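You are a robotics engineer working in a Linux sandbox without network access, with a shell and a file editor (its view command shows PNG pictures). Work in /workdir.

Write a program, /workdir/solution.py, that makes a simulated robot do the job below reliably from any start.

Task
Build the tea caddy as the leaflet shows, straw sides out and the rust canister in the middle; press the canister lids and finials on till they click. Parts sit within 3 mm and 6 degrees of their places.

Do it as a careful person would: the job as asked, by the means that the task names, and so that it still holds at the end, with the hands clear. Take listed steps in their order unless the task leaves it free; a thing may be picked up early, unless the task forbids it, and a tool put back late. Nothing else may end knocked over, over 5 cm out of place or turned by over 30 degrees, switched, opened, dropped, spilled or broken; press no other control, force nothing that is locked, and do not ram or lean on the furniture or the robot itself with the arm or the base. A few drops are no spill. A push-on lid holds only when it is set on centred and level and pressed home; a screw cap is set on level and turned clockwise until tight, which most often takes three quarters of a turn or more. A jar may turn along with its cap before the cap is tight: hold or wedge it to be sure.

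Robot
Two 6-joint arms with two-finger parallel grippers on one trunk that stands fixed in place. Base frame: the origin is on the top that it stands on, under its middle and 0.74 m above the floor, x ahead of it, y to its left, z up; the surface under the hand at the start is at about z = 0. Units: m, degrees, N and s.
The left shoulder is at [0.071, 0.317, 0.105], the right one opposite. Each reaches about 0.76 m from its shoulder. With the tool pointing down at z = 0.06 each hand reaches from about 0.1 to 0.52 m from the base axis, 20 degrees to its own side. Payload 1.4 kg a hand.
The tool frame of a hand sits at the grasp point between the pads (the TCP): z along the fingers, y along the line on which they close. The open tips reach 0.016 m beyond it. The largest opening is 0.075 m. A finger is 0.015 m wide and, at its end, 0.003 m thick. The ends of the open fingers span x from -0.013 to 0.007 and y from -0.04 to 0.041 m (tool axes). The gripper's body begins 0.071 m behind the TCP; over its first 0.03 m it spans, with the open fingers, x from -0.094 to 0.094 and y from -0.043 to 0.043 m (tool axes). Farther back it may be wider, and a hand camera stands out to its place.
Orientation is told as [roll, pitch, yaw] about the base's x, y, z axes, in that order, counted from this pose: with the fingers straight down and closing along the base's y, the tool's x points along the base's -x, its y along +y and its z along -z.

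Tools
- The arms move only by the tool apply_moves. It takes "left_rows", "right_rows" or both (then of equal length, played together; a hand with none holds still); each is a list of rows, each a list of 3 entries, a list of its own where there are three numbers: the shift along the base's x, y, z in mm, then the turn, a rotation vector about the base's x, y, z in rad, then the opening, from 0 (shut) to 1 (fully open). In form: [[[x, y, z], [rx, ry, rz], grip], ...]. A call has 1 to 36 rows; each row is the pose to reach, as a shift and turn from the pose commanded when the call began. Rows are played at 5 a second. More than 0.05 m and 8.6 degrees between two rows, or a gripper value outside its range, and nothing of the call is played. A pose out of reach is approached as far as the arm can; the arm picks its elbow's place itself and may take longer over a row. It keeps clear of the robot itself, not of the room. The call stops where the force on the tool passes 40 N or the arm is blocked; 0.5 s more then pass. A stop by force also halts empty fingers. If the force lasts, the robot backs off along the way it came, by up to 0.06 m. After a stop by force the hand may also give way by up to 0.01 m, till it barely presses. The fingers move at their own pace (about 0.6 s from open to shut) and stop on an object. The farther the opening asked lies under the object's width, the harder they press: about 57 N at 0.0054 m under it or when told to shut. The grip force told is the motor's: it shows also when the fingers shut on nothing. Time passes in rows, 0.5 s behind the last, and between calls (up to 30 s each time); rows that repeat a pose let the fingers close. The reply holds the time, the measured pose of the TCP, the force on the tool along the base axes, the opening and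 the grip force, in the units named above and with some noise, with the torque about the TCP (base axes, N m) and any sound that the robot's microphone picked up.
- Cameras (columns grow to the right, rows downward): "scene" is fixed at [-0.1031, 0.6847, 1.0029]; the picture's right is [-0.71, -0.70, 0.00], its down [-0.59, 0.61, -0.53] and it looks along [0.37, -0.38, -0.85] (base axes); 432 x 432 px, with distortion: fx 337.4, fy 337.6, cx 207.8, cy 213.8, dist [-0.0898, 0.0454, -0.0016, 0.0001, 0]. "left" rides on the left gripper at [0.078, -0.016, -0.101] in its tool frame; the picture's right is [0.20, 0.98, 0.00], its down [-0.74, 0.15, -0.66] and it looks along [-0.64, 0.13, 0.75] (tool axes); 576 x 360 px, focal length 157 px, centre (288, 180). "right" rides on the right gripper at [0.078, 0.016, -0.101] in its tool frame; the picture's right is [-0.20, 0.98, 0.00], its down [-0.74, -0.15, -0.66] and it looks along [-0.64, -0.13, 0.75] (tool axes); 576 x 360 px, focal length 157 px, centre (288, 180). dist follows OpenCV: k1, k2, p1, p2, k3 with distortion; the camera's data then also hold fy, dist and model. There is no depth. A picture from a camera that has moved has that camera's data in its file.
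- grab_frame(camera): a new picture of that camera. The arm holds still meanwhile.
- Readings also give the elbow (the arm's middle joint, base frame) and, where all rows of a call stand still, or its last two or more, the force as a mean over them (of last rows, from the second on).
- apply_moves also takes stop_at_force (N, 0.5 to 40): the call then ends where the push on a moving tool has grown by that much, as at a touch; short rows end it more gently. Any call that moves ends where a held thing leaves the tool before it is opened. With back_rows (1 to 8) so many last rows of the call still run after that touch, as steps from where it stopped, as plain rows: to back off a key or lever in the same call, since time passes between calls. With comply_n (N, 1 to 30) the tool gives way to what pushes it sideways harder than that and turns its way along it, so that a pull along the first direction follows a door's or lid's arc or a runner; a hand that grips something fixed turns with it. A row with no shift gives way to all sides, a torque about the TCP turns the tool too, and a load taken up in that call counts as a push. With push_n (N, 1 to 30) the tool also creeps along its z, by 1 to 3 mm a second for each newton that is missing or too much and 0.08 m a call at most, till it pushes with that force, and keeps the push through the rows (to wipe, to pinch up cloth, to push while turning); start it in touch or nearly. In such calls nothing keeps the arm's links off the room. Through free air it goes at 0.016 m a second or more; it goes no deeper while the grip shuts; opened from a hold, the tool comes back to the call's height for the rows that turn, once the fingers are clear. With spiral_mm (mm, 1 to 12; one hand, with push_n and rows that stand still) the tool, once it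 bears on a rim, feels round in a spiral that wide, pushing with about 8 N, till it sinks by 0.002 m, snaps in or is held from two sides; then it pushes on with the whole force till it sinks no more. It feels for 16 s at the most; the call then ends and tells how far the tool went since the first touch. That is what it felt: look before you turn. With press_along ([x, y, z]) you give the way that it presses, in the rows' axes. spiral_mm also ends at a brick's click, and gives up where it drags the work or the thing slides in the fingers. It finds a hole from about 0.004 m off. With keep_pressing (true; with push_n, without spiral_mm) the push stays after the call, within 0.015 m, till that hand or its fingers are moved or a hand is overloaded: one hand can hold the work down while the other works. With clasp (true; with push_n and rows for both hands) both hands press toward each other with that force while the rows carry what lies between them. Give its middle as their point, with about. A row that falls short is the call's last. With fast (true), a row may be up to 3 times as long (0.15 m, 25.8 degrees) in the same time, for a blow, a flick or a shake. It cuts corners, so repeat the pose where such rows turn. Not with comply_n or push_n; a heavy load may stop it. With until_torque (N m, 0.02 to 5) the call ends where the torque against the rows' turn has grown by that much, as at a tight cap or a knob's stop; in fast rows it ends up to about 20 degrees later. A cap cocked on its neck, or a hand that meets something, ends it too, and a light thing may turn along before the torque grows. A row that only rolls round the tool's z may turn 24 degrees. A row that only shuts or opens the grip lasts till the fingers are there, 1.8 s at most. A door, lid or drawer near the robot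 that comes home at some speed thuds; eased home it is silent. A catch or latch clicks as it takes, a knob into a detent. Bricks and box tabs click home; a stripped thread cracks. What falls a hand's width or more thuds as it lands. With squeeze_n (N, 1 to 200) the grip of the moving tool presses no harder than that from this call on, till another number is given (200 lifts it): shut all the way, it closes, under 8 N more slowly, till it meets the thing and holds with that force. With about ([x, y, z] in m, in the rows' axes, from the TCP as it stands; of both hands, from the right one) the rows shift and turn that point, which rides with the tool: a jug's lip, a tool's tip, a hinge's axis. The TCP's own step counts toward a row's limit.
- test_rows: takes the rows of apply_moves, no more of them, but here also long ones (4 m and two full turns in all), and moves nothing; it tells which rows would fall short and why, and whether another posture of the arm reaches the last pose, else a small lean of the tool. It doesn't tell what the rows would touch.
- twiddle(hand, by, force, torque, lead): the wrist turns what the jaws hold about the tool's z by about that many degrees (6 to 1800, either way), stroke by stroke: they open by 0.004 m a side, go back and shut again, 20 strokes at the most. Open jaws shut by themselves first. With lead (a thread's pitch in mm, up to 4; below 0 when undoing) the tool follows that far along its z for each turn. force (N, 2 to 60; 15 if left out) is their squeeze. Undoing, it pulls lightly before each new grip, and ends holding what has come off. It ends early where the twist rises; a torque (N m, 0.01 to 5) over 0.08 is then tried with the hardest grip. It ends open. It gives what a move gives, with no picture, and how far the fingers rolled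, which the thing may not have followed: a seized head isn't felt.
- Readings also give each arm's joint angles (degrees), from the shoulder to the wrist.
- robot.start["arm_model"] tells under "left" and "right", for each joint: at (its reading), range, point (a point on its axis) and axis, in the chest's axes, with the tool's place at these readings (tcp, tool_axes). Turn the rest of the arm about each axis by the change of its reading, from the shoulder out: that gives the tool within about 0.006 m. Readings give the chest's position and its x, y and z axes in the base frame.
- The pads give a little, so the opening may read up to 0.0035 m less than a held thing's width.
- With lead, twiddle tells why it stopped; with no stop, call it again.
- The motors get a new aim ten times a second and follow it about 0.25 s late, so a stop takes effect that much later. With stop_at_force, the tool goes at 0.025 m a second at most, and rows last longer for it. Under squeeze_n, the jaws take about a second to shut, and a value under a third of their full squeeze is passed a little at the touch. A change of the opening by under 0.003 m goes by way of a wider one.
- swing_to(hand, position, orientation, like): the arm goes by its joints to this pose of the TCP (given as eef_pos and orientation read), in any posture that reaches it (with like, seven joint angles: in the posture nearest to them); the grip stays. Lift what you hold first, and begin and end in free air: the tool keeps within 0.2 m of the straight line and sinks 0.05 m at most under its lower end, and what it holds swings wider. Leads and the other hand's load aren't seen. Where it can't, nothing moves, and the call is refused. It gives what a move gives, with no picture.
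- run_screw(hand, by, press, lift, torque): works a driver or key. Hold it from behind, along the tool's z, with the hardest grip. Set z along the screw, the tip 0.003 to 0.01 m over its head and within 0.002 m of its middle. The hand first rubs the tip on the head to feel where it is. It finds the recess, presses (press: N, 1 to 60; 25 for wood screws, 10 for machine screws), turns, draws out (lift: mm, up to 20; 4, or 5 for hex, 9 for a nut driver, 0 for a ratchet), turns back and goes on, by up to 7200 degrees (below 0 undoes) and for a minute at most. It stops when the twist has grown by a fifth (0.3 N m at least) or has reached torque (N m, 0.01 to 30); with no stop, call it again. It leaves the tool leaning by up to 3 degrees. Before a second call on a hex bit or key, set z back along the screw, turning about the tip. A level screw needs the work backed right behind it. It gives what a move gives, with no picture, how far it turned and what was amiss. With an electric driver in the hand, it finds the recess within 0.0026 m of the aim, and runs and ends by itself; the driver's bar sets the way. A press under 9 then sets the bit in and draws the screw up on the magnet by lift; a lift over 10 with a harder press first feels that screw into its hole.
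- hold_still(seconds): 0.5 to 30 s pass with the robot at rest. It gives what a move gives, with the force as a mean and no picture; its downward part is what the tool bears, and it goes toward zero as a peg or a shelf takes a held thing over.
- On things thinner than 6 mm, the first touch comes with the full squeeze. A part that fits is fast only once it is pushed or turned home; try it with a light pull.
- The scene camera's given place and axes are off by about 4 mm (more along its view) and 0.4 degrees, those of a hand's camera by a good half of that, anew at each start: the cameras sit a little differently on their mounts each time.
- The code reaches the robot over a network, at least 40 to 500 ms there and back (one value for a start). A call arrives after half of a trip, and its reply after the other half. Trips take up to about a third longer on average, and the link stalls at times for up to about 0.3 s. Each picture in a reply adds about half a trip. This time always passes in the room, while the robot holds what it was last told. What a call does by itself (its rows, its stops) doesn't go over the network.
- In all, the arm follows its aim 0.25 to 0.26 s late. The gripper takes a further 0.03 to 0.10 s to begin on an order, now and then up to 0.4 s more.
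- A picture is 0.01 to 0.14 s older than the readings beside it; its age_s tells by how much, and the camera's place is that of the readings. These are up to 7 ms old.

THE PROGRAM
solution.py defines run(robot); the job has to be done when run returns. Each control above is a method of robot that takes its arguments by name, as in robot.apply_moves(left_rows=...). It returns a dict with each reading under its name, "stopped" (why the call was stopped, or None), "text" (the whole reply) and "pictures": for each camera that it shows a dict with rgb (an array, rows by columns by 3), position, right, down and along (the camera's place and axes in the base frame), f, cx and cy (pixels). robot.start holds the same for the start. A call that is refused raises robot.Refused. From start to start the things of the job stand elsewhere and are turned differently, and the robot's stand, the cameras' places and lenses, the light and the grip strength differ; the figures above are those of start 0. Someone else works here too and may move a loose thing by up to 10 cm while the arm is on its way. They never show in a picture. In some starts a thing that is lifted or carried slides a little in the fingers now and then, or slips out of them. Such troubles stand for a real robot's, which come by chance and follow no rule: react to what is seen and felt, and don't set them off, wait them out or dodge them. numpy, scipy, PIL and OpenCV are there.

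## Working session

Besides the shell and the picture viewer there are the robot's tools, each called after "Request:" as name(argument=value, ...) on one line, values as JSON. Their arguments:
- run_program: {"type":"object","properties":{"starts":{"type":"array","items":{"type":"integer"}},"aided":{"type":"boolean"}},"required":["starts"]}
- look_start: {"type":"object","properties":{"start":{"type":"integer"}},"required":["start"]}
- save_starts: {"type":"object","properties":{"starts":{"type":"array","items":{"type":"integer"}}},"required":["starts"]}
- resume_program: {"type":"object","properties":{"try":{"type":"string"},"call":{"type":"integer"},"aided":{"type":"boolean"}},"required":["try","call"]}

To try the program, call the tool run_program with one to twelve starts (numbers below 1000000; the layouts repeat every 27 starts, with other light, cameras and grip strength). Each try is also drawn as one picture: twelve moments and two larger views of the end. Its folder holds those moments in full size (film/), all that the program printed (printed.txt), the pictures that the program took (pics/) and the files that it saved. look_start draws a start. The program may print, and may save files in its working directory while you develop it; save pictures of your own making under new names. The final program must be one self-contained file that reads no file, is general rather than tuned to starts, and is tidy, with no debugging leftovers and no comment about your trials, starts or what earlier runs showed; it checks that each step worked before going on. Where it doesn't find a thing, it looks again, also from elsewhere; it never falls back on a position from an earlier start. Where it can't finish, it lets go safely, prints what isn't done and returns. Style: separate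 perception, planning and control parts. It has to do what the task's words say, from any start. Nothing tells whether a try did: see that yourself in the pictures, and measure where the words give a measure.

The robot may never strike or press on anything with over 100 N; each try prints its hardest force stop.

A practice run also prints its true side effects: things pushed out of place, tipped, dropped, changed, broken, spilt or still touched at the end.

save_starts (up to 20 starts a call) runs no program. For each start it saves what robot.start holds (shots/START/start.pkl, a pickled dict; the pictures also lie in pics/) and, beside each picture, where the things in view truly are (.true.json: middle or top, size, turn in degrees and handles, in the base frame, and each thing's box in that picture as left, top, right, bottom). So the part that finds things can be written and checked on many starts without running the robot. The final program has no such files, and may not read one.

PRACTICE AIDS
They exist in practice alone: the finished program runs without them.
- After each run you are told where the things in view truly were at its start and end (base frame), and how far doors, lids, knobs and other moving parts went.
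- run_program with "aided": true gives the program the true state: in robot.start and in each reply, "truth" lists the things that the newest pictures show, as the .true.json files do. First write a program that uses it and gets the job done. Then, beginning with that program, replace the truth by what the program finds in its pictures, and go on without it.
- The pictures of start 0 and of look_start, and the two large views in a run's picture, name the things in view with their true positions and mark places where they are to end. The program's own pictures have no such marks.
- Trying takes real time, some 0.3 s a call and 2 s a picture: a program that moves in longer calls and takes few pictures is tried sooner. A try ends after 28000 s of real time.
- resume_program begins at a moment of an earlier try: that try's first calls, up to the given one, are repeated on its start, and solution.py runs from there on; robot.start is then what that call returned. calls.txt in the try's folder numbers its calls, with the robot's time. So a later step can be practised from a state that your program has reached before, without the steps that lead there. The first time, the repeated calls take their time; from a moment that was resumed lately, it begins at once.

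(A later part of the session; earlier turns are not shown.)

View /workdir/runs/022_start65/film.png

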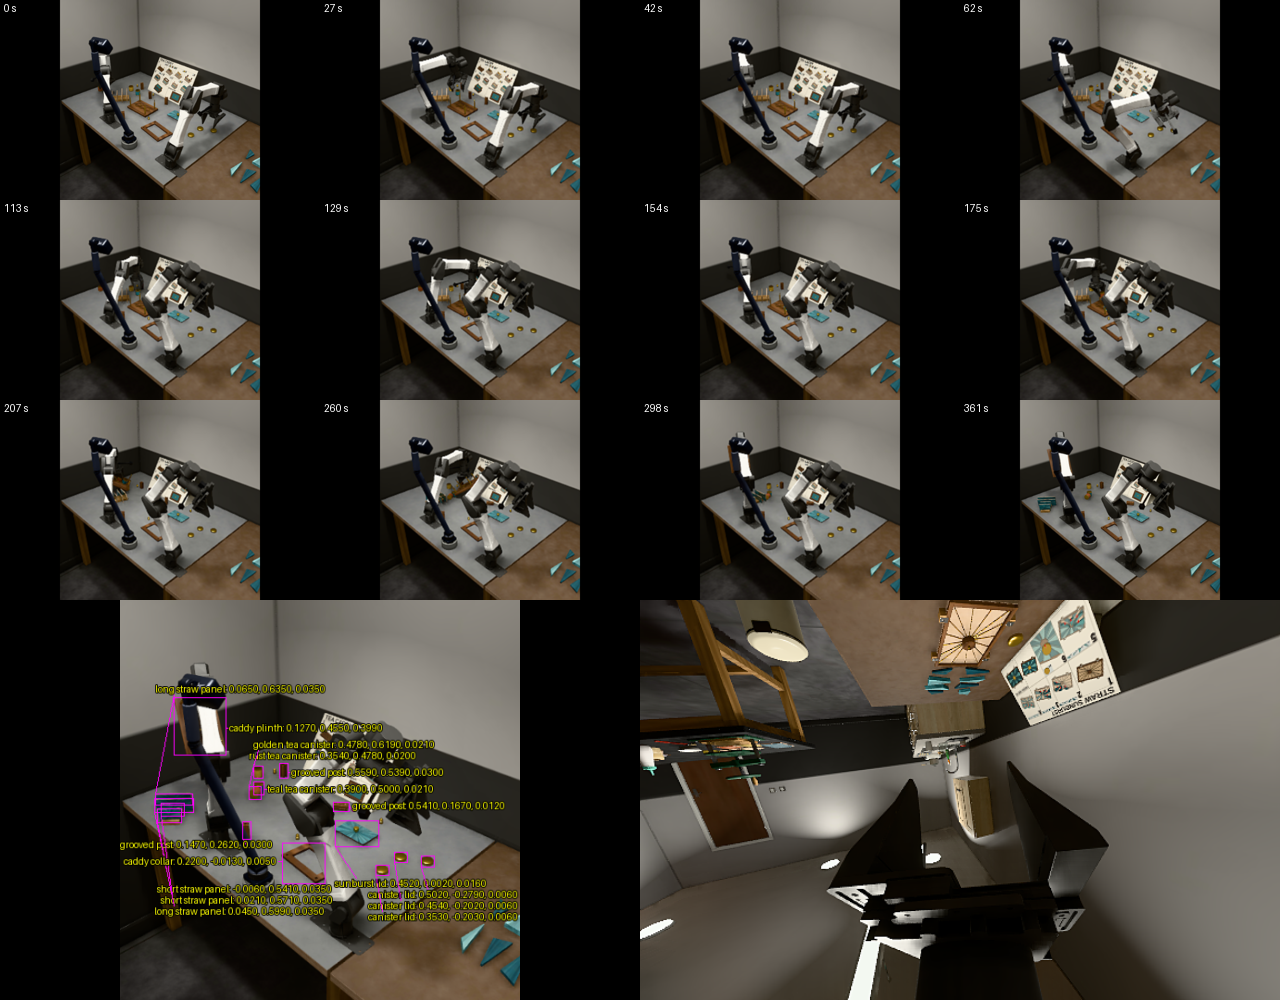

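```bash
cd /workdir; wc -l src/*.py; cat src/a_base.py src/b_shapes.py src/b_thekinds.py
```

```text
   268 src/a_base.py
    83 src/b_shapes.py
    89 src/b_thekinds.py
    71 src/c_kin.py
   196 src/d_see.py
   283 src/e_scene.py
   162 src/f_find.py
   149 src/g_room.py
   255 src/h_plan.py
   147 src/i_arm.py
   244 src/j_hands.py
   243 src/k_job.py
  2190 total
"""Builds the tea caddy with two soft arms, guided by the cameras on their hands.

The file has six parts: geometry, shapes of the things, kinematics, perception,
planning, control, and at the end the job itself. Lengths are metres and angles
radians, except in the tables of shapes, which are in millimetres.
"""
import contextlib
import functools
import itertools
import re

import cv2
import numpy as np
from scipy.spatial.transform import Rotation

MM = 0.001
DEG = np.pi / 180


# =============================================================================
# Geometry
# =============================================================================

def skew(v):
    return np.array([[0, -v[2], v[1]], [v[2], 0, -v[0]], [-v[1], v[0], 0]])


def turn(vector):
    """The rotation matrix of a rotation vector."""
    angle = np.linalg.norm(vector)
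    k = skew(np.divide(vector, max(angle, 1e-12)))
    return np.eye(3) + np.sin(angle) * k + (1 - np.cos(angle)) * k @ k


def turn_of(matrix):
    return Rotation.from_matrix(matrix).as_rotvec()


def frame(rotation=np.eye(3), place=(0, 0, 0)):
    pose = np.eye(4)
    pose[:3, :3], pose[:3, 3] = rotation, place
    return pose


def upright(x=0.0, y=0.0, z=0.0, yaw=0.0):
    return frame(turn([0, 0, yaw]), (x, y, z))


def inverse(pose):
    return frame(pose[:3, :3].T, -pose[:3, :3].T @ pose[:3, 3])


def apply(pose, points):
    return np.asarray(points) @ pose[:3, :3].T + pose[:3, 3]


def nudged(pose, step):
    """The pose shifted by step[:3] and turned by step[3:] about its own origin."""
    return frame(turn(step[3:]) @ pose[:3, :3], pose[:3, 3] + step[:3])


def gap(start, goal):
    """The step that nudges one pose onto another."""
    return np.r_[goal[:3, 3] - start[:3, 3], turn_of(goal[:3, :3] @ start[:3, :3].T)]


def raised(poses, height):
    poses = poses.copy()
    poses[..., 2, 3] += height
    return poses


def pivot(point):
    """Maps a step about this point to the same motion told about the origin."""
    matrix = np.eye(6)
    matrix[:3, 3:] = skew(point)
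    return matrix


def in_axes(pose):
    """Maps a step in the pose's own axes to the same motion told about the origin."""
    return pivot(pose[:3, 3]) @ np.kron(np.eye(2), pose[:3, :3])


def yaw_of(pose):
    return np.arctan2(pose[1, 0], pose[0, 0])


def wrap(angle, period=2 * np.pi):
    return (angle + period / 2) % period - period / 2


def unit(vectors):
    return vectors / np.maximum(np.linalg.norm(vectors, axis=-1, keepdims=True), 1e-12)


def size(vector):
    return float(np.linalg.norm(vector))


FINGERS_DOWN = np.diag([-1.0, 1.0, -1.0])


class Solid:
    """A convex solid, the meet of the half-spaces normals . x <= offsets."""
    bore = 0.0

    def hit(self, eye, rays):
        """Which rays hit the solid, how far off, and the surface's normal there."""
        slope = rays @ self.normals.T
        crossing = (self.offsets - self.normals @ eye) / np.where(abs(slope) < 1e-9, 1e-9, slope)
        entries = np.where(slope <= -1e-9, crossing, -9.0)
        near, normal = entries.max(1), self.normals[entries.argmax(1)]
        far = np.where(slope > -1e-9, crossing, 9.0).min(1)
        if self.bore:
            start, flat = (eye - self.centre)[:2], rays[:, :2]
            a, b = (flat * flat).sum(1) + 1e-12, flat @ start
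            root = np.sqrt(np.maximum(b * b - a * (start @ start - self.bore ** 2), 0))
            wall = (root - b) / a
            hollow = ((-root - b) / a < near) & (near < wall)
            near = np.where(hollow, wall, near)
            inward = np.c_[-(start + flat * wall[:, None]) / self.bore, np.zeros(len(rays))]
            normal = np.where(hollow[:, None], inward, normal)
        return (near < far) & (near > 0), near, normal


def corner_distance(beyond):
    """The distance from a solid, given the distances beyond its square-set faces; below 0 inside."""
    return np.linalg.norm(np.maximum(beyond, 0), axis=-1) + np.minimum(beyond.max(-1), 0)


def along(a, b, step):
    """Evenly spread points on a straight edge, and its direction at each."""
    count = max(1, round(size(b - a) / step))
    return a + np.outer((np.arange(count) + 0.5) / count, b - a), np.tile(unit(b - a), (count, 1))


class Block(Solid):
    """A box, or a wedge between two level rectangles (x0, x1, y0, y1), in mm."""
    EDGES = [(i, (i + 1) % 4, 4, i) for i in range(4)] + [(i + 4, (i + 1) % 4 + 4, 5, i) for i in range(4)] \
        + [(i, i + 4, (i - 1) % 4, i) for i in range(4)]

    def __init__(self, stuff, z0, z1, low, high=None, traced=True):
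        self.stuff, self.traced = stuff, traced
        c = np.array([(r[i], r[j], z) for r, z in ((low, z0), (high or low, z1))
                      for i, j in ((0, 2), (1, 2), (1, 3), (0, 3))]) * MM
        sides = [unit(np.cross(c[(i + 1) % 4] - c[i], c[i + 4] - c[i])) for i in range(4)]
        self.corners, self.normals = c, np.array(sides + [(0, 0, -1), (0, 0, 1)])
        self.offsets = (self.normals * c[[0, 1, 2, 3, 0, 4]]).sum(1)
        self.centre = c.mean(0)
        self.radius = np.linalg.norm(c - self.centre, axis=1).max()

    def distance(self, points):
        return corner_distance(points @ self.normals.T - self.offsets)

    def edges(self, eye, step):
        facing = self.normals @ eye > self.offsets
        return [along(self.corners[a], self.corners[b], step)
                for a, b, f, g in self.EDGES if facing[f] or facing[g]]


class Round(Solid):
    """An upright cylinder, tube or cut cone, in mm."""

    def __init__(self, stuff, z0, z1, r0, r1=None, at=(0, 0), bore=0.0, traced=True):
        self.stuff, self.traced, self.bore = stuff, traced, bore * MM
        self.z, self.r = np.array([z0, z1]) * MM, np.array([r0, r1 or r0]) * MM
        self.foot = np.r_[at, 0] * MM
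        self.taper = (self.r[0] - self.r[1]) / (self.z[1] - self.z[0])
        angles = np.arange(24) * np.pi / 12
        sides = unit(np.c_[np.cos(angles), np.sin(angles), np.full(24, self.taper)])
        reach = (self.r[0] + self.taper * self.z[0]) / np.hypot(1, self.taper)
        self.normals = np.vstack([sides, (0, 0, -1), (0, 0, 1)])
        self.offsets = np.r_[reach + sides @ self.foot, -self.z[0], self.z[1]]
        self.centre = self.foot + (0, 0, self.z.mean())
        self.radius = 1.02 * np.hypot(self.r.max(), (self.z[1] - self.z[0]) / 2)

    def distance(self, points):
        z = points[..., 2]
        wall = np.linalg.norm(points[..., :2] - self.foot[:2], axis=-1) - self.r[0] + self.taper * (z - self.z[0])
        return corner_distance(np.stack([wall / np.hypot(1, self.taper), self.z[0] - z, z - self.z[1]], -1))

    def edges(self, eye, step):
        found = []
        for z, r in list(zip(self.z, self.r)) + [(z, self.bore) for z in self.z if self.bore]:
            count = max(6, int(2 * np.pi * r / step))
            a = (np.arange(count) + 0.5) * 2 * np.pi / count
            found.append((self.foot + np.c_[r * np.cos(a), r * np.sin(a), np.full(count, z)],
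                          np.c_[-np.sin(a), np.cos(a), np.zeros(count)]))
        eye = eye - self.foot
        graze = (self.r[0] - self.taper * (eye[2] - self.z[0])) / max(size(eye[:2]), 1e-9)
        for side in (-1, 1) if abs(graze) < 1 else ():
            a = np.arctan2(eye[1], eye[0]) + side * np.arccos(graze)
            ends = self.foot + np.c_[self.r * np.cos(a), self.r * np.sin(a), self.z]
            found.append(along(ends[0], ends[1], step))
        return found


class Shifted:
    """A solid at another pose."""

    def __init__(self, solid, pose):
        self.solid, self.pose, self.back = solid, pose, inverse(pose)
        self.stuff, self.traced, self.centre, self.radius = solid.stuff, solid.traced, apply(pose, solid.centre), solid.radius

    def hit(self, eye, rays):
        hits, near, normal = self.solid.hit(apply(self.back, eye), rays @ self.pose[:3, :3])
        return hits, near, normal @ self.back[:3, :3]

    def distance(self, points):
        return self.solid.distance(apply(self.back, points))

    def edges(self, eye, step):
        return [(apply(self.pose, points), tangents @ self.back[:3, :3])
                for points, tangents in self.solid.edges(apply(self.back, eye), step)]


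class Shape:
    """Solids that move as one: those that are seen, and plainer ones to keep clear of."""

    def __init__(self, solids, hull=None):
        self.solids, self.hull = solids, hull or solids
        centres = np.array([s.centre for s in solids])
        self.centre = (centres.min(0) + centres.max(0)) / 2
        self.radius = max(size(s.centre - self.centre) + s.radius for s in solids + self.hull)

    def balls(self):
        """Small balls (x, y, z, radius) that fill the shape."""
        cell = max(2 * MM, self.radius / 35)
        axes = (np.arange(middle - self.radius, middle + self.radius, cell) for middle in self.centre)
        grid = np.stack(np.meshgrid(*axes), -1).reshape(-1, 3)
        inside = grid[np.min([solid.distance(grid) for solid in self.hull], 0) < 0]
        cells = np.unique((inside - inside.min(0)) // (3.97 * max(cell, 2.5 * MM)), axis=0, return_inverse=True)[1].ravel()
        centres = np.transpose([np.bincount(cells, axis) for axis in inside.T]) / np.bincount(cells)[:, None]
        depths = -np.min([solid.distance(centres) for solid in self.hull], 0)
        return np.c_[centres, np.clip(depths + 1.5 * MM, 3 * MM, 7 * MM)]


def as_one(placed):
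    """The shape that (pose, shape) pairs make together."""
    return Shape([Shifted(solid, pose) for pose, shape in placed for solid in shape.solids],
                 [Shifted(solid, pose) for pose, shape in placed for solid in shape.hull])


def cast(eye, rays, placed):
    """Traces rays through (pose, shape) pairs: depth, stuff, normal and index of what each hits."""
    count = len(rays)
    depth, stuff = np.full(count, 9.0), np.zeros(count, int)
    normal, owner = np.zeros((count, 3)), np.full(count, -1)
    for index, (pose, shape) in enumerate(placed):
        chosen = grazing(apply(pose, shape.centre) - eye, shape.radius, rays)
        start, local = (eye - pose[:3, 3]) @ pose[:3, :3], rays[chosen] @ pose[:3, :3]
        for solid in shape.solids if len(chosen) else ():
            close = grazing(solid.centre - start, solid.radius, local)
            if len(close):
                hits, near, facing = solid.hit(start, local[close])
                hits &= near < depth[chosen[close]]
                close = chosen[close[hits]]
                depth[close], stuff[close], owner[close] = near[hits], solid.stuff, index
                normal[close] = facing[hits] @ pose[:3, :3].T
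    return depth, stuff, normal, owner


def grazing(centre, radius, rays):
    """The indices of the rays from the origin that pass through a ball."""
    beyond = centre @ centre - radius ** 2
    return np.flatnonzero(rays @ centre > (np.sqrt(beyond) if beyond > 0 else -9))


# =============================================================================
# Shapes of the things, in mm, each standing on z = 0
# =============================================================================

TABLE, DARK, WOOD, HOLE, BRASS, TEAL, RUST, GOLD, PALE, BOARD, PAPER, BACK = range(12)
TINTS = np.array([(0, 0, 0), (0, 0, -.25), (.48, -.08, -.08), (.58, -.2, -.36), (.63, .24, -.13), (-.43, .34, -.1),
                  (.65, -.19, -.15), (.57, .26, -.07), (.31, 0, .04), (.56, .1, -.12), (.08, .02, .14), (.43, .04, -.07)])
CORNERS = [(1, 1), (-1, 1), (-1, -1), (1, -1)]


def square(x, y=None, at=(0, 0)):
    """A rectangle by its half widths."""
    return at[0] - x, at[0] + x, at[1] - (y or x), at[1] + (y or x)


RODS = [(80 * i, 50 * j) for i, j in CORNERS]
RINGS = [(-47, 0), (0, 0), (47, 0)]

PLINTH = Shape([Block(WOOD, 0, 16, square(99.4, 69.6))]
               + [Block(BRASS, 16, 74, square(3.6, at=rod)) for rod in RODS]
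               + [Round(BRASS, 74, 92.5, 2.9, at=rod) for rod in RODS]
               + [Round(BRASS, 16, 20.6, 23.4, at=ring, bore=21) for ring in RINGS],
               [Block(WOOD, 0, 16, square(100, 70)), Block(BRASS, 16, 20.6, square(70.5, 23.5))]
               + [Round(BRASS, 16, 96, 5, 4, at=rod) for rod in RODS])


def canister(stuff):
    return Shape([Round(BRASS, 0, 3, 20.15), Round(stuff, 3, 35.2, 20.15, bore=18),
                  Round(BRASS, 35.2, 42.3, 19.3, 18.3, bore=17.5), Round(BRASS, 3, 35.3, 19.3, bore=17.5, traced=False)], [Round(stuff, 0, 42.5, 20.4)])


def panel(half):
    """A panel with its straw side towards -y."""
    return Shape([Block(PALE, 0, 58.5, square(half - 0.6, 2.27)),
                  Block(TEAL, 0, 58.5, square(half - 0.6, 0.03, (0, -2.27)), traced=False),
                  Block(BACK, 0, 58.5, square(half - 0.6, 0.03, (0, 2.27)), traced=False)],
                 [Block(PALE, 0, 59, square(half, 2.5))])


CAP = Shape([Round(BRASS, 0, 9.3, 20.85), Round(BRASS, 9.3, 12, 20.85, 8, traced=False)], [Round(BRASS, 0, 12, 21.3)])
POST = Shape([Block(WOOD, 0, 59, square(4.2, at=(7.45 * i, 7.45 * j))) for i, j in CORNERS]
             + [Block(WOOD, 0, 59, square(8.25, 3.25)), Block(WOOD, 0, 59, square(3.25, 8.25)),
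                Block(HOLE, 59, 59.05, square(4.27))], [Block(WOOD, 0, 59.5, square(12))])
COLLAR_BARS = [(-93.75, 93.75, 38.25, 63.85), (-93.75, 93.75, -63.85, -38.25),
               (68.2, 93.75, -38.25, 38.25), (-93.75, -68.2, -38.25, 38.25)]
COLLAR = Shape([Block(WOOD, 0, 9.2, bar) for bar in COLLAR_BARS]
               + [Block(HOLE, 9.2, 9.25, square(3.9, at=rod)) for rod in RODS],
               [Block(WOOD, 0, 10, bar) for bar in COLLAR_BARS])
FINIAL = Shape([Round(BRASS, 0, 11.8, 7.05), Round(BRASS, 11.8, 16.5, 5, traced=False), Round(BRASS, 16.5, 21.8, 6.5, 1.9)],
               [Round(BRASS, 0, 23, 7.3)])
SUNBURST = Shape([Block(WOOD, 0, 7, square(67, 37.5)), Block(WOOD, 7, 11.4, square(70.2, 43.7)),
                  Block(TEAL, 11.4, 11.45, square(70.2, 43.7), traced=False),
                  Round(BRASS, 11.4, 18.8, 6, 9.5, traced=False), Round(BRASS, 18.8, 28.8, 9.55)],
                 [Block(TEAL, 0, 11.5, square(70.5, 44)), Round(BRASS, 11.5, 31, 9.8)])
RACK = Shape([Block(BOARD, 0, 16.2, square(34.9, 76))])
LEAFLET = Shape([Block(PAPER, 0, 270, (0, 2, -210, 210), (125.5, 127.5, -210, 210))],
                [Block(PAPER, 0, 280, (-6, 190, -218, 218), (120, 140, -218, 218))])

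OPEN = 0.075


# A finger's cross-sections in the tool's axes: z, back x, front x, thickness.
FINGER = [(-62, -85, 9, 24), (-50, -50, 9, 20.2), (-4.5, -20.4, 6.8, 4.6), (12, -7.8, 6.2, 3.5), (16, -2.6, 5.3, 2.2)]


def gripper(width, sections=FINGER):
    """A gripper opened to this width (mm), as its own camera sees it."""
    fingers = [Block(DARK, a[0], b[0], *((s[1], s[2], *sorted((way * width / 2, way * (width / 2 + s[3])))) for s in (a, b)),
                     traced=a[0] > -55) for a, b in zip(sections, sections[1:]) for way in (1, -1)]
    return Shape(fingers + [Block(DARK, -92, -62, (-90, 0, -45, 45), traced=False),
                            Block(DARK, -80, -62, (-90, 6, -width / 2 - 26, width / 2 + 26), traced=False),
                            Round(DARK, -200, -90, 32, at=(-44, 0), traced=False)])


MAST = Shape([Round(DARK, 0, 75, 58), Round(DARK, 75, 800, 40, at=(-12, 0))])
FOOT = Shape([Round(DARK, 0, 150, 44), Block(DARK, 0, 12, (-50, 40, -102, 102))])
FOOT_GUARD = Shape([Round(DARK, 0, 145, 52), Block(DARK, 0, 70, (-45, 70, -95, 95), (-35, 35, -112, 112))])
OTHER_HAND = Shape([Block(DARK, -140, 20, (-100, 110, -70, 70)), Round(DARK, -290, -140, 70, at=(-44, 0))])
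LINK = Shape([Round(DARK, -50, 50, 55)])
WALL = Shape([Block(DARK, 0, 900, (0, 100, -1000, 1000))])
CLUTTER = Shape([Block(DARK, 0, 100, (-200, 900, -600, 1000))])


# =============================================================================
# Kinds of things: how they lie, and how they may be held
# =============================================================================

class Rest:
    """A way of lying on the table, with the heights (mm), turns (degrees) and stuffs by which to look for it."""

    def __init__(self, levels, yaws=(0,), pose=np.eye(4), stuffs=None):
        self.levels, self.yaws, self.pose, self.stuffs = np.array(levels) * MM, np.array(yaws) * DEG, pose, stuffs


def lying(height, length, period):
    """The rest of a long thing on its side, its axis at this height (mm)."""
    return Rest([height, 1.5 * height], range(0, period, 12), frame(turn([0, np.pi / 2, 0]), (-length / 2 * MM, 0, height * MM)))


def off_the_table(tools):
    """Poses of the tool, raised so far that the fingers keep just clear of z = 0."""
    outline = np.array([(x * MM, 0, z * MM, 1) for z, *ends, _ in FINGER for x in ends])
    return raised(tools, np.maximum(0, 1.3 * MM - (tools[..., 2, :] @ outline.T).min(-1)))


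def grips(width, point, depth, yaws=(0,), leans=range(-60, 61, 5), cost=0.0):
    """Ways to hold a thing where it is so wide, with this point between the pads, `depth` beyond the TCP (mm).

    Each is the tool's pose in the thing's axes, the width and a cost. The fingers stay above the thing's foot,
    except where they come square from the side, as to a thing that lies.
    """
    found = []
    for yaw, lean in itertools.product(yaws, leans):
        axes = turn([0, 0, yaw * DEG]) @ turn([0, lean * DEG, 0]) @ FINGERS_DOWN
        meant = frame(axes, (np.array(point) - axes[:, 2] * depth) * MM)
        pose = meant if lean in SQUARE_ON else off_the_table(meant)
        found += [(pose, width * MM, cost)] if pose[2, 3] < meant[2, 3] + 5 * MM else []
    return found


SQUARE_ON = [*range(-90, -60, 5), *range(65, 95, 5)]


def spins(count):
    """The turns that leave a thing with so many equal sides as it was."""
    return [upright(yaw=2 * np.pi * i / count) for i in range(count)]


class Kind:
    """turns leave it as it was; clarity is how well its edges show at best; feet are the points that must find their places."""

    def __init__(self, name, shape, rests=(), turns=(np.eye(4),), holds=(), clarity=1.0, feet=((0, 0),)):
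        self.name, self.shape, self.rests, self.clarity = name, shape, rests, clarity
        self.turns, self.round, self.feet = np.array(turns), len(turns) > 8, np.c_[np.array(feet), np.zeros(len(feet))] * MM
        self.grips, self.widths, self.costs = (np.array([hold[i] for hold in holds]) for i in range(3))


def canister_kind(name, stuff):
    return Kind(name + " canister", canister(stuff), [Rest([10, 25]), lying(20.2, 42, 360)], spins(24),
                grips(40.6, (0, 0, 24), 4) + grips(40.6, (0, 0, 30), 11, leans=range(-60, -30, 5), cost=1.5)
                + grips(40.6, (0, 0, 21), 8, leans=SQUARE_ON, cost=1))


def panel_kind(name, half):
    return Kind(name + " panel", panel(half), [Rest([58], range(0, 360, 5), stuffs={PAPER})],
                holds=grips(5, (0, 0, 50), 7, (0, 180)) + grips(5, (0, 0, 38), 2, (0, 180), cost=0.5),
                feet=[(-half, 0), (half, 0)])


END_OVER_END = frame(turn([np.pi, 0, 0]), (0, 0, 59.5 * MM))

PLINTHS = Kind("plinth", PLINTH, [Rest([15], range(0, 180, 10))], spins(2))
LEAFLETS = Kind("leaflet", LEAFLET, [Rest([4], range(-88, 89, 4))], clarity=0.8)
RACKS = Kind("rack", RACK, [Rest([15], range(0, 180, 8))], spins(2))
CANISTERS = [canister_kind("teal", TEAL), canister_kind("rust", RUST), canister_kind("golden", GOLD)]
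CAPS = Kind("canister lid", CAP, [Rest([7])], spins(24), grips(42, (0, 0, 5), 12))
POSTS = Kind("post", POST, [Rest([10, 30, 50], range(0, 90, 15)), lying(12, 59.5, 180)],
             spins(4) + [END_OVER_END @ spin for spin in spins(4)],
             grips(24, (0, 0, 42), 3) + grips(24, (0, 0, 27), 0, cost=0.5) + grips(24, (0, 0, 52), 11, cost=1.5)
             + grips(24, (0, 0, 30), 10, leans=SQUARE_ON, cost=1) + grips(24, (0, 0, 47), 12, leans=SQUARE_ON, cost=2)
             + grips(33, (0, 0, 47), 6, [45], range(-60, 0, 5), cost=4))
PANELS = {41: panel_kind("short", 41), 71: panel_kind("long", 71)}
SLOTS = [(PANELS[half], upright(0, y * MM, 5 * MM)) for half, y in ((41, -60), (41, -20), (71, 20), (71, 60))]
FULL_RACKS = Kind("rack of panels", as_one([(np.eye(4), RACK)] + [(pose, kind.shape) for kind, pose in SLOTS]),
                  [Rest([63], range(0, 360, 5), stuffs={PAPER})], clarity=0.7)
COLLARS = Kind("collar", COLLAR, [Rest([9], range(0, 180, 6))], spins(2), grips(26, (0, 51, 5), 12, (0, 180)), feet=RODS)
FINIALS = Kind("finial", FINIAL, [Rest([8, 16]), lying(7.1, 22, 360)], spins(24),
               grips(14.4, (0, 0, 7), 10) + grips(14.4, (0, 0, 6), 12, leans=SQUARE_ON, cost=1))
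SUNBURSTS = Kind("sunburst lid", SUNBURST, [Rest([11], range(0, 180, 8), stuffs={TEAL, BRASS})], spins(2),
                 grips(19.4, (0, 0, 24), 7, range(0, 180, 15), range(-60, 61, 10)), clarity=0.7)
```

```bash
cd /workdir; cat src/k_job.py
```

```text
# =============================================================================
# The job
# =============================================================================

VIEWS = [("left", posture) for posture in (
    (-90, -20, 100, 80, 40, 80), (-60, -10, 110, 70, 50, 100), (-40, -10, 90, 80, 40, 100), (-40, -20, 120, 80, 50, 80),
    (20, -20, 100, 80, 100, 50), (50, -30, 100, 70, 100, -100), (-20, 10, 90, 80, 130, -80), (-70, -20, 100, 80, 70, -80))] \
    + [("right", posture) for posture in (
        (20, 0, 90, 80, 40, 20), (-60, 0, 100, 80, 40, 100), (-30, -30, 110, 70, 60, -90), (70, -10, 100, 80, 130, -100))]
ELSEWHERE = np.array([(0.45, 0.0), (0.4, 0.5), (0.4, -0.3), (0.62, 0.25), (0.2, 0.1), (0.2, 0.6)])
LARGE = [LEAFLETS, COLLARS, SUNBURSTS, FULL_RACKS]
SMALL = CANISTERS + [CAPS] * 3 + [POSTS] * 4 + [FINIALS] * 4


class Job(Builder):
    PATIENCE = 16

    def __init__(self, robot):
        super().__init__(robot)
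        self.pictures, self.plinth, self.steps = [], None, None
        self.lost, self.errand, self.whim, self.draws = [], None, 0, np.random.default_rng(0)
        self.trouble = Trouble("the part does not get to its place")

    def refit(self):
        """Fits the arms' errors and all places anew to the pictures of the survey; if an arm goes astray, in another order."""
        pictures, astray = self.pictures, []
        for _ in range(4):
            for hand in astray:
                hand.forget()
                pictures = sorted(pictures, key=lambda picture: picture.hand is hand and self.draws.random())
            self.scene.distrust_hands()
            for thing in self.scene.things:
                self.scene.put(thing, thing.pose, ON_TABLE)
            self.scene.review(pictures)
            astray = [hand for hand in self.scene.hands.values()
                      if sum(picture.agreement for picture in pictures if picture.hand is hand) < 0]
            if not astray:
                break
            trace("astray %s" % [hand.side for hand in astray])

    def missing(self, kinds):
        kinds = list(kinds)
        for thing in self.scene.things:
            if thing.kind in kinds:
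                kinds.remove(thing.kind)
        return kinds

    def find(self, kinds):
        """Looks for those of these kinds that are still missing. Gives the spots that need a closer look."""
        if not self.missing(kinds):
            return []
        search = Search(self.pictures, self.scene.things)
        for kind, pose in search.share_out(self.missing(kinds)):
            self.scene.put(Thing(kind), pose, ON_TABLE)
        self.refit()
        return search.doubtful

    def take_bearings(self):
        guesses = [(*guess, picture) for picture in self.pictures for guess in Search([picture]).guesses(PLINTH, PLINTHS.rests[0], 1)]
        _, pose, first = max(guesses, key=lambda guess: guess[0])
        self.plinth = self.scene.put(Thing(PLINTHS), pose, spreads(12, 0.05, 0.03, 5))
        self.scene.review([first] + self.pictures)
        self.refit()
        self.find([LEAFLETS])
        self.find_walls()

    def find_walls(self):
        """One wall is taken to stand right behind the leaflet's prop; the one beside it is looked for."""
        for thing in self.scene.things:
            if thing.kind is LEAFLETS:
                walls = [thing.pose @ upright(0.19), wall_beyond(self.pictures, thing.pose @ upright(-0.3, 0.3, 0, np.pi / 2))]
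                self.scene.walls = [(pose, WALL) for pose in walls if pose is not None]

    def view_from(self, arm, posture):
        """A list with the picture from this posture, or an empty one if there is no way there."""
        if arm.hand.pose[2, 3] < 0.14:
            arm.rise(0.17)
        try:
            arm.travel(posture, [(np.eye(4), CLUTTER)])
        except Lost:
            raise
        except Trouble as trouble:
            trace("skip view %s" % trouble)
            return []
        return [self.look(arm)]

    def views_of(self, spot, count):
        for arm in self.arms.values():
            arm.rise(0.15)
        arm = min(self.arms.values(), key=lambda arm: size(spot - arm.hand.chain.foot) - 0.15 * bool(arm.load))
        self.make_way(arm)
        postures = viewpoints(arm.room([(np.eye(4), CLUTTER)]), np.r_[spot, 0], count, self.draws)
        return [picture for posture in postures for picture in self.view_from(arm, posture)]

    def survey(self):
        for side, posture in VIEWS:
            self.pictures += self.view_from(self.arms[side], np.array(posture) * DEG)
            if len(self.pictures) == 4:
                self.take_bearings()
        self.scene.things = [self.plinth]
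        self.refit()
        doubtful = self.find(LARGE) + self.find(SMALL)
        for spot in ELSEWHERE:
            if self.missing(LARGE + SMALL):
                trace("looking again for %s" % [kind.name for kind in self.missing(LARGE + SMALL)])
                for place in doubtful[:1] + [spot]:
                    self.pictures += self.views_of(place, 2)
                doubtful = self.find(LARGE) + self.find(SMALL)
        self.find_walls()
        for thing in list(self.scene.things):
            if thing.kind is FULL_RACKS:
                thing.kind, thing.shape = RACKS, RACK
                for kind, pose in SLOTS:
                    self.scene.put(Thing(kind), thing.pose @ pose, IN_RACK, thing)
        self.read_colours()
        self.steps = caddy(self.plinth)
        trace("found %d" % len(self.scene.things))

    def read_colours(self):
        """Tells the canisters apart, and each panel's straw side from its back, by hue alone."""
        share = functools.cache(functools.partial(share_seen, self.pictures, self.scene.things))
        canisters = [thing for thing in self.scene.things if thing.kind in CANISTERS]
        kinds = max(itertools.permutations(CANISTERS), key=lambda kinds: sum(
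            share(thing, thing.shape.hull[0].stuff, kind.shape.hull[0].stuff) for thing, kind in zip(canisters, kinds)))
        for thing, kind in zip(canisters, kinds):
            trace("recoloured" * (thing.kind is not kind))
            thing.kind, thing.shape = kind, kind.shape
        for thing in self.scene.things:
            if thing.kind in PANELS.values() and share(thing, BACK, TEAL) > share(thing, TEAL, TEAL) + 0.04:
                trace("flipped")
                self.scene.put(thing, thing.pose @ upright(yaw=np.pi), IN_RACK, thing.parent)

    def look_for(self, thing):
        """Finds a thing again that is not where it was: near there first, then farther afield."""
        scene, spot, pictures = self.scene, thing.pose[:2, 3], []
        pile = scene.riding_on(thing)
        kind = piled(thing, pile) if len(pile) > 1 else thing.kind
        scene.things = [other for other in scene.things if other not in pile]
        try:
            for place, span, count in [(spot, 0.14, 3), (spot, 0.25, 3)] + [(place, 0.5, 2) for place in ELSEWHERE]:
                pictures += self.views_of(place, count)
                for _, pose in Search(pictures, scene.things, place - span, place + span).share_out([kind]):
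                    scene.things += pile
                    scene.put(thing, pose, ON_TABLE)
                    scene.review(pictures, pile)
                    trace("found again %s at %s from %s" % (kind.name, pose[:3, 3] / MM, spot / MM))
                    return
        finally:
            scene.things += [other for other in pile if other not in scene.things]
        raise Hopeless("the " + kind.name + " is nowhere to be seen")

    def put_aside(self, arm):
        """Frees a hand by setting what it holds on the open table."""
        arm.rise(0.15)
        for pose in itertools.islice(free_places(self.scene, arm.load, [arm.side]), 60):
            seat = Seat(arm.load.kind, pose, [])
            if best_spin(self.scene, arm.load, seat) is not None:
                return self.set_down(arm, seat)
        raise Trouble("no place for the " + arm.load.kind.name)

    def advance(self, seats):
        """Makes one move towards filling these seats."""
        if self.lost:
            self.look_for(self.lost[-1])
            self.lost.pop()
            return
        for arm in self.arms.values():
            if arm.load:
                seat, self.errand = self.errand, None
                return self.set_down(arm, seat) if seat else self.put_aside(arm)
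        trace("checkpoint", self)
        astray = [seat for seat in seats if seat.part]
        used = [seat.part for _, others in self.steps for seat in others]
        things = [thing for thing in self.scene.things if thing not in used and any(thing.kind is seat.kind for seat in seats)]
        things, seats = ([astray[0].part], astray[:1]) if astray else (things, seats)
        move = plan(self.scene, things, seats, self.whim, self.draws)
        trace("move", self, move)
        if move is None:
            raise Trouble("neither hand can bring the part to its place")
        self.take(move)
        self.errand = move.seat
        for seat in astray[:1]:
            seat.part = None

    def build(self):
        for _, seats in self.steps:
            while not all(seat.done for seat in seats):
                self.fill_one([seat for seat in seats if not seat.done])
        trace("checkpoint", self)

    def fill_one(self, seats):
        """Goes on, in spite of troubles, until one more of these seats is filled."""
        self.whim = 0
        for _ in range(self.PATIENCE):
            errand = self.errand
            try:
                self.advance(seats)
            except Hopeless:
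                raise
            except Lost as lost:
                trace("TROUBLE %s" % lost)
                self.lost += [lost.thing] * (lost.thing not in self.lost)
                self.errand, self.trouble = errand, lost
            except Trouble as trouble:
                trace("TROUBLE %s" % trouble)
                self.whim, self.trouble = self.whim + 1, trouble
            if any(seat.done for seat in seats):
                return
        raise self.trouble

    def clear_away(self):
        """Puts down what is held, and takes both hands clear."""
        for arm in sorted(self.arms.values(), key=lambda arm: arm.hand.pose[2, 3]):
            for action in (self.put_aside, self.lower, self.lift_clear, self.park):
                with contextlib.suppress(Trouble):
                    if arm.load or action in (self.lift_clear, self.park):
                        action(arm)

    def lower(self, arm):
        """Sets what a hand holds on whatever is beneath it."""
        while arm.hand.pose[2, 3] > 0.015 and arm.force[2] < 5:
            arm.slide(raised(arm.hand.pose, -0.005), free=False)
        self.release(arm)

    def lift_clear(self, arm):
        arm.rise(0.17)

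    def left_undone(self):
        return [name for name, seats in self.steps if not all(seat.done for seat in seats)] if self.steps else ["everything"]


def run(robot):
    job = Job(robot)
    try:
        job.survey()
        job.build()
    except Trouble as trouble:
        print("Cannot go on:", trouble)
    job.clear_away()
    undone = dict.fromkeys(job.left_undone())
    print("Not done: " + ", ".join(undone) if undone else "The tea caddy is built.")
```

```bash
cd /workdir; cat src/j_hands.py
```

```text
# =============================================================================
# Control: taking parts and setting them down
# =============================================================================

PARKED = [np.array([swing, -25, 60, 85, 90, 0]) * DEG for swing in (-70, -40, -10, 10)]


class Builder:
    """Takes parts, sets them down and presses them home, looking before and after each."""

    def __init__(self, robot):
        self.scene = Scene(robot.start)
        self.arms = {side: Arm(robot, self.scene, side) for side in self.scene.hands}

    def look(self, arm):
        """Takes a picture and fits the scene to it. A held thing whose pattern has moved may have slid in the fingers."""
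        scene, picture = self.scene, arm.look()
        scene.locate(picture)
        slid = arm.load and not picture.repeats(arm.snapshot, picture.owners(picture.own, 1) == 0)
        if slid:
            scene.loosen(arm.load, in_grip(0.15, 0, 0.8, 0.8, 0.15), arm.hand.hanging)
        if not arm.load:
            scene.observe(picture, [arm.hand.gripper])
        scene.observe(picture)
        if not slid or arm.load.seen is not False:
            arm.snapshot = picture
        picture.slid = slid
        return picture

    def confirm(self, arm, thing):
        """Looks whether a thing, and what the hand holds, are about where they are thought to be."""
        scene, picture, root = self.scene, self.look(arm), thing.root
        for spread in (in_grip(0.5, 0.1, 4, 4, 0.3), in_grip(3, 0.1, 10, 15, 1)):
            if arm.snapshot is not picture:
                if scene.retry(picture, arm.load, arm.load, spread, arm.hand.hanging):
                    arm.snapshot = picture
                trace("slipped? %s" % arm.load.seen)
        if root is arm.load:
            return
        pile = scene.riding_on(root)
        for level in (3, 10):
            if scene.missed(root):
                plainest = max((thing for thing in pile if thing.seen is False), key=lambda thing: thing.showing)
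                if scene.retry(picture, plainest, root, spreads(level, 0, 0, level / 2)):
                    scene.observe(picture, pile)
                trace("shifted? %s %s" % (root.kind.name, not scene.missed(root)))
        if scene.missed(root) and scene.gone(picture, root):
            raise Lost(root)

    def park(self, arm):
        """Draws an arm in and swings it aside, as far as the room allows."""
        for posture in PARKED:
            if size(arm.hand.angles - posture) < 0.2:
                return
            if arm.room().clearance(posture)[0] > Room.MARGIN:
                with contextlib.suppress(Trouble):
                    return arm.travel(posture)

    def make_way(self, arm):
        for other in self.arms.values():
            if other is not arm and not other.load:
                self.park(other)

    def take(self, move):
        arm, thing, grip, width = self.arms[move.side], move.thing, move.grip, move.width
        hand, stood = arm.hand, thing.pose

        def tool(height):
            return withdrawn(off_the_table(thing.pose @ grip), height, stood)

        self.make_way(arm)
        arm.reach(tool(Options.RISE), 0.125)
        arm.grip(width + 2 * Options.BERTH)
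        self.confirm(arm, thing)
        trace("above", self, arm, thing, hand.pose)
        arm.reach(tool(Options.RISE))
        self.confirm(arm, thing)
        trace("take", self, arm, thing, tool(Options.RISE))
        arm.settle(tool(Options.RISE), 2 * MM)
        arm.slide(tool(0.002))
        self.confirm(arm, thing)
        trace("take0", self, arm, thing, tool(0))
        arm.settle(tool(0), 1.1 * MM)
        if size(gap(hand.pose, tool(0))[:3]) > 8 * MM:
            raise Trouble("the " + arm.side + " hand cannot get at the " + thing.kind.name)
        arm.grip(0)
        trace("gripped", self, arm, thing, tool(0))
        if not max(width - 5 * MM, 0.4 * width) < hand.width < width + 2 * MM:
            arm.grip(width + 2 * Options.BERTH)
            raise Lost(thing.root)
        local = inverse(hand.pose) @ thing.pose
        across = local[:3, :3] @ grip[:3, 1]
        local = nudged(local @ grip, np.r_[0, 0, 0, np.cross(across, (0, 1, 0))])
        local[1, 3] = 0
        self.scene.put(thing, hand.pose @ local @ inverse(grip), in_grip(0.5, 0.2, 0.4, 0.7, 0.4), hand, hand.hanging)
        arm.load, thing.width = thing, width
        arm.slide(raised(hand.pose, 0.006), 0.003, free=False)
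        arm.slide(withdrawn(hand.pose, 0.02, stood), 0.006)
        self.look(arm)
        trace("lifted", self, arm, thing, hand.pose)

    def set_down(self, arm, seat):
        """Puts the held thing on a seat, lets go, and notes whether it sits there."""
        fitting = Fitting(self, arm, seat)
        if not (fitting.attempt(6) or fitting.attempt(14)):
            raise Trouble("the " + seat.kind.name + " does not go in")
        thing = seat.part = self.release(arm, seat.base)
        place = seat.pose @ fitting.spin
        miss = gap(place, thing.pose)
        trace("off seat", self, arm, thing, miss)
        seat.done = seat.clicks or size(miss[:3]) < 3 * MM
        if not seat.on:
            self.scene.put(thing, nudged(place, miss * (1, 1, 0, 0, 0, 1)), ON_TABLE)
        elif seat.done:
            play = spreads(1, 0, 0, 10)
            self.scene.put(thing, nudged(place, np.clip(miss, -play, play)), spreads(0.35, 0.15, 0.25, 1), seat.base)

    def release(self, arm, base=None):
        thing = arm.let_go()
        arm.opening = min(thing.width + 2 * Options.GAP, OPEN)
        arm.play([arm.hand.angles + arm.droop])
        self.scene.put(thing, thing.pose, spreads(0.6, 1, 1, 1.5) if base else spreads(1, 1, 1, 1.5), base)
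        trace("opened", self, arm, thing, arm.hand.pose)
        top = (apply(thing.pose, thing.shape.balls[:, :3])[:, 2] + thing.shape.balls[:, 3]).max()
        arm.lift(max(top + 0.022 - arm.hand.pose[2, 3], 0.03))
        picture = self.look(arm)
        if thing.seen is False:
            self.scene.retry(picture, thing, thing, spreads(3, 6, 4, 4))
        trace("left", self, arm, thing, arm.hand.pose)
        return thing


class Fitting:
    """Brings a held part down onto its seat. Where it snags, it is lifted, looked at and tried a little aside."""

    def __init__(self, builder, arm, seat):
        self.builder, self.scene, self.arm, self.seat, self.part, self.spin = builder, builder.scene, arm, seat, arm.load, None

    def goal(self, height):
        return self.seat.entry if height > 0.03 else self.seat.pose

    def tool(self, height, peck=(0, 0, 0)):
        """The pose of the tool with the part at this height over its seat, shifted and turned by the peck."""
        return raised(self.goal(height) @ upright(*peck[:2], 0, peck[2]) @ self.spin, height) @ inverse(self.part.local)

    @property
    def height(self):
        return self.part.pose[2, 3] - (self.seat.pose @ self.spin)[2, 3]

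    def check(self):
        self.builder.confirm(self.arm, self.seat.base or self.part)

    def press(self, force):
        self.arm.press(force, apply(self.part.pose, self.part.shape.centre))
        trace("press %d" % force, self.builder, self.arm, self.part, self.tool(0))

    def approach(self):
        for _ in range(3):
            self.spin = best_spin(self.scene, self.part, self.seat)
            if self.spin is None:
                raise Trouble("the " + self.part.kind.name + " is held so that it cannot be put in")
            meant = self.tool(0)
            self.arm.reach(self.tool(self.seat.hover), meant[2, 3] - self.seat.pose[2, 3] + (0.11 if self.seat.on else 0.06))
            self.check()
            trace("above", self.builder, self.arm, self.part, self.arm.hand.pose)
            if size(gap(meant, self.tool(0)) * (1, 1, 1, 0.2, 0.2, 0.2)) < 0.01:
                break
        self.arm.reach(self.tool(self.seat.hover))

    def twist(self):
        """Turns a round part by one step, since it may fit better in another turn."""
        turns = self.part.kind.turns
        costs = Options.to_set(self.scene, self.seat, [self.part], self.part).costs[self.arm.side][:, 0]
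        now = abs(turns - self.spin).sum((1, 2)).argmin()
        step = min((now - 1, (now + 1) % len(turns)), key=costs.__getitem__)
        if np.isfinite(costs[step]):
            self.spin = turns[step]

    def attempt(self, tries):
        """Comes from well above and makes at most so many tries at each catch. Tells whether the part went home."""
        self.approach()
        self.arm.clicked, droop = False, self.arm.droop
        for catch in self.seat.catches:
            pecks = [Pecks(self.part.kind.feet) for _ in range(1 + self.part.kind.round)]
            for count, peck in enumerate(itertools.cycle(pecks)):
                if self.enter(catch, peck.best(), count > 0):
                    break
                self.arm.droop = droop
                if count + 1 == tries:
                    self.arm.lift(self.seat.hover + 0.01 - self.height)
                    return False
                miss = inverse(self.goal(catch)) @ self.part.pose @ inverse(self.spin)
                peck.failed((*miss[:2, 3], yaw_of(miss)))
                if self.part.kind.round:
                    self.twist()
        if not self.seat.on:
            self.arm.slide(self.tool(0.003), 0.005)
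            self.arm.slide(self.tool(-0.001), 0.002, free=False)
        self.press(0.5)
        self.builder.look(self.arm)
        trace("seated", self.builder, self.arm, self.part, self.tool(0))
        return True

    def enter(self, catch, peck, again):
        """One try at passing a catch; after the last catch, at going home."""
        arm, free = self.arm, catch == self.seat.catches[0]
        if again:
            self.scene.loosen(self.seat.base.root, spreads(0.3, 0, 0, 0.2))
            arm.slide(raised(arm.hand.pose, catch + 0.003 - self.height), 0.003, free=False)
        if again or free:
            arm.slide(self.tool(catch + 0.004, peck), 0.004, free)
            self.check()
            trace("entry", self.builder, arm, self.part, self.tool(catch + 0.004, peck))
        feet = apply(self.part.local @ inverse(self.spin), self.part.kind.feet)
        arm.settle(self.tool(catch + 0.003, peck), 0.8 * MM, feet, 4 if free else 1, free)
        trace("entry2", self.builder, arm, self.part, self.tool(catch + 0.003, peck))
        passed = max(catch - 0.0025, catch / 2)
        arm.slide(self.tool(catch - 0.006, peck), 0.002, free=False)
        trace("down %.1f" % (catch / MM), self.builder, arm, self.part, self.tool(catch))
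        if self.height > passed and not arm.clicked:
            self.press(3)
        if self.height > passed and not arm.clicked:
            self.builder.look(arm)
            trace("stuck", self.builder, arm, self.part, self.tool(catch))
            return False
        return catch > self.seat.catches[-1] or self.go_home()

    def go_home(self):
        arm, seat = self.arm, self.seat
        if self.height > 0.006:
            arm.slide(self.tool(0.003), 0.004, free=False)
            trace("down 3", self.builder, arm, self.part, self.tool(0))
        if self.height > 0.001 and not arm.clicked:
            arm.slide(self.tool(-0.002), 0.002, free=False)
            trace("down -2", self.builder, arm, self.part, self.tool(0))
        for force in (4, 8, 13, 19) if seat.clicks else (3, 6):
            if not arm.clicked and (seat.clicks or self.height > 1.5 * MM):
                self.press(force)
                self.scene.loosen(seat.base.root, spreads(0.3, 0, 0, 0.2))
        if seat.clicks and not arm.clicked:
            self.press(0)
        return arm.clicked if seat.clicks else self.height < 2.5 * MM
```

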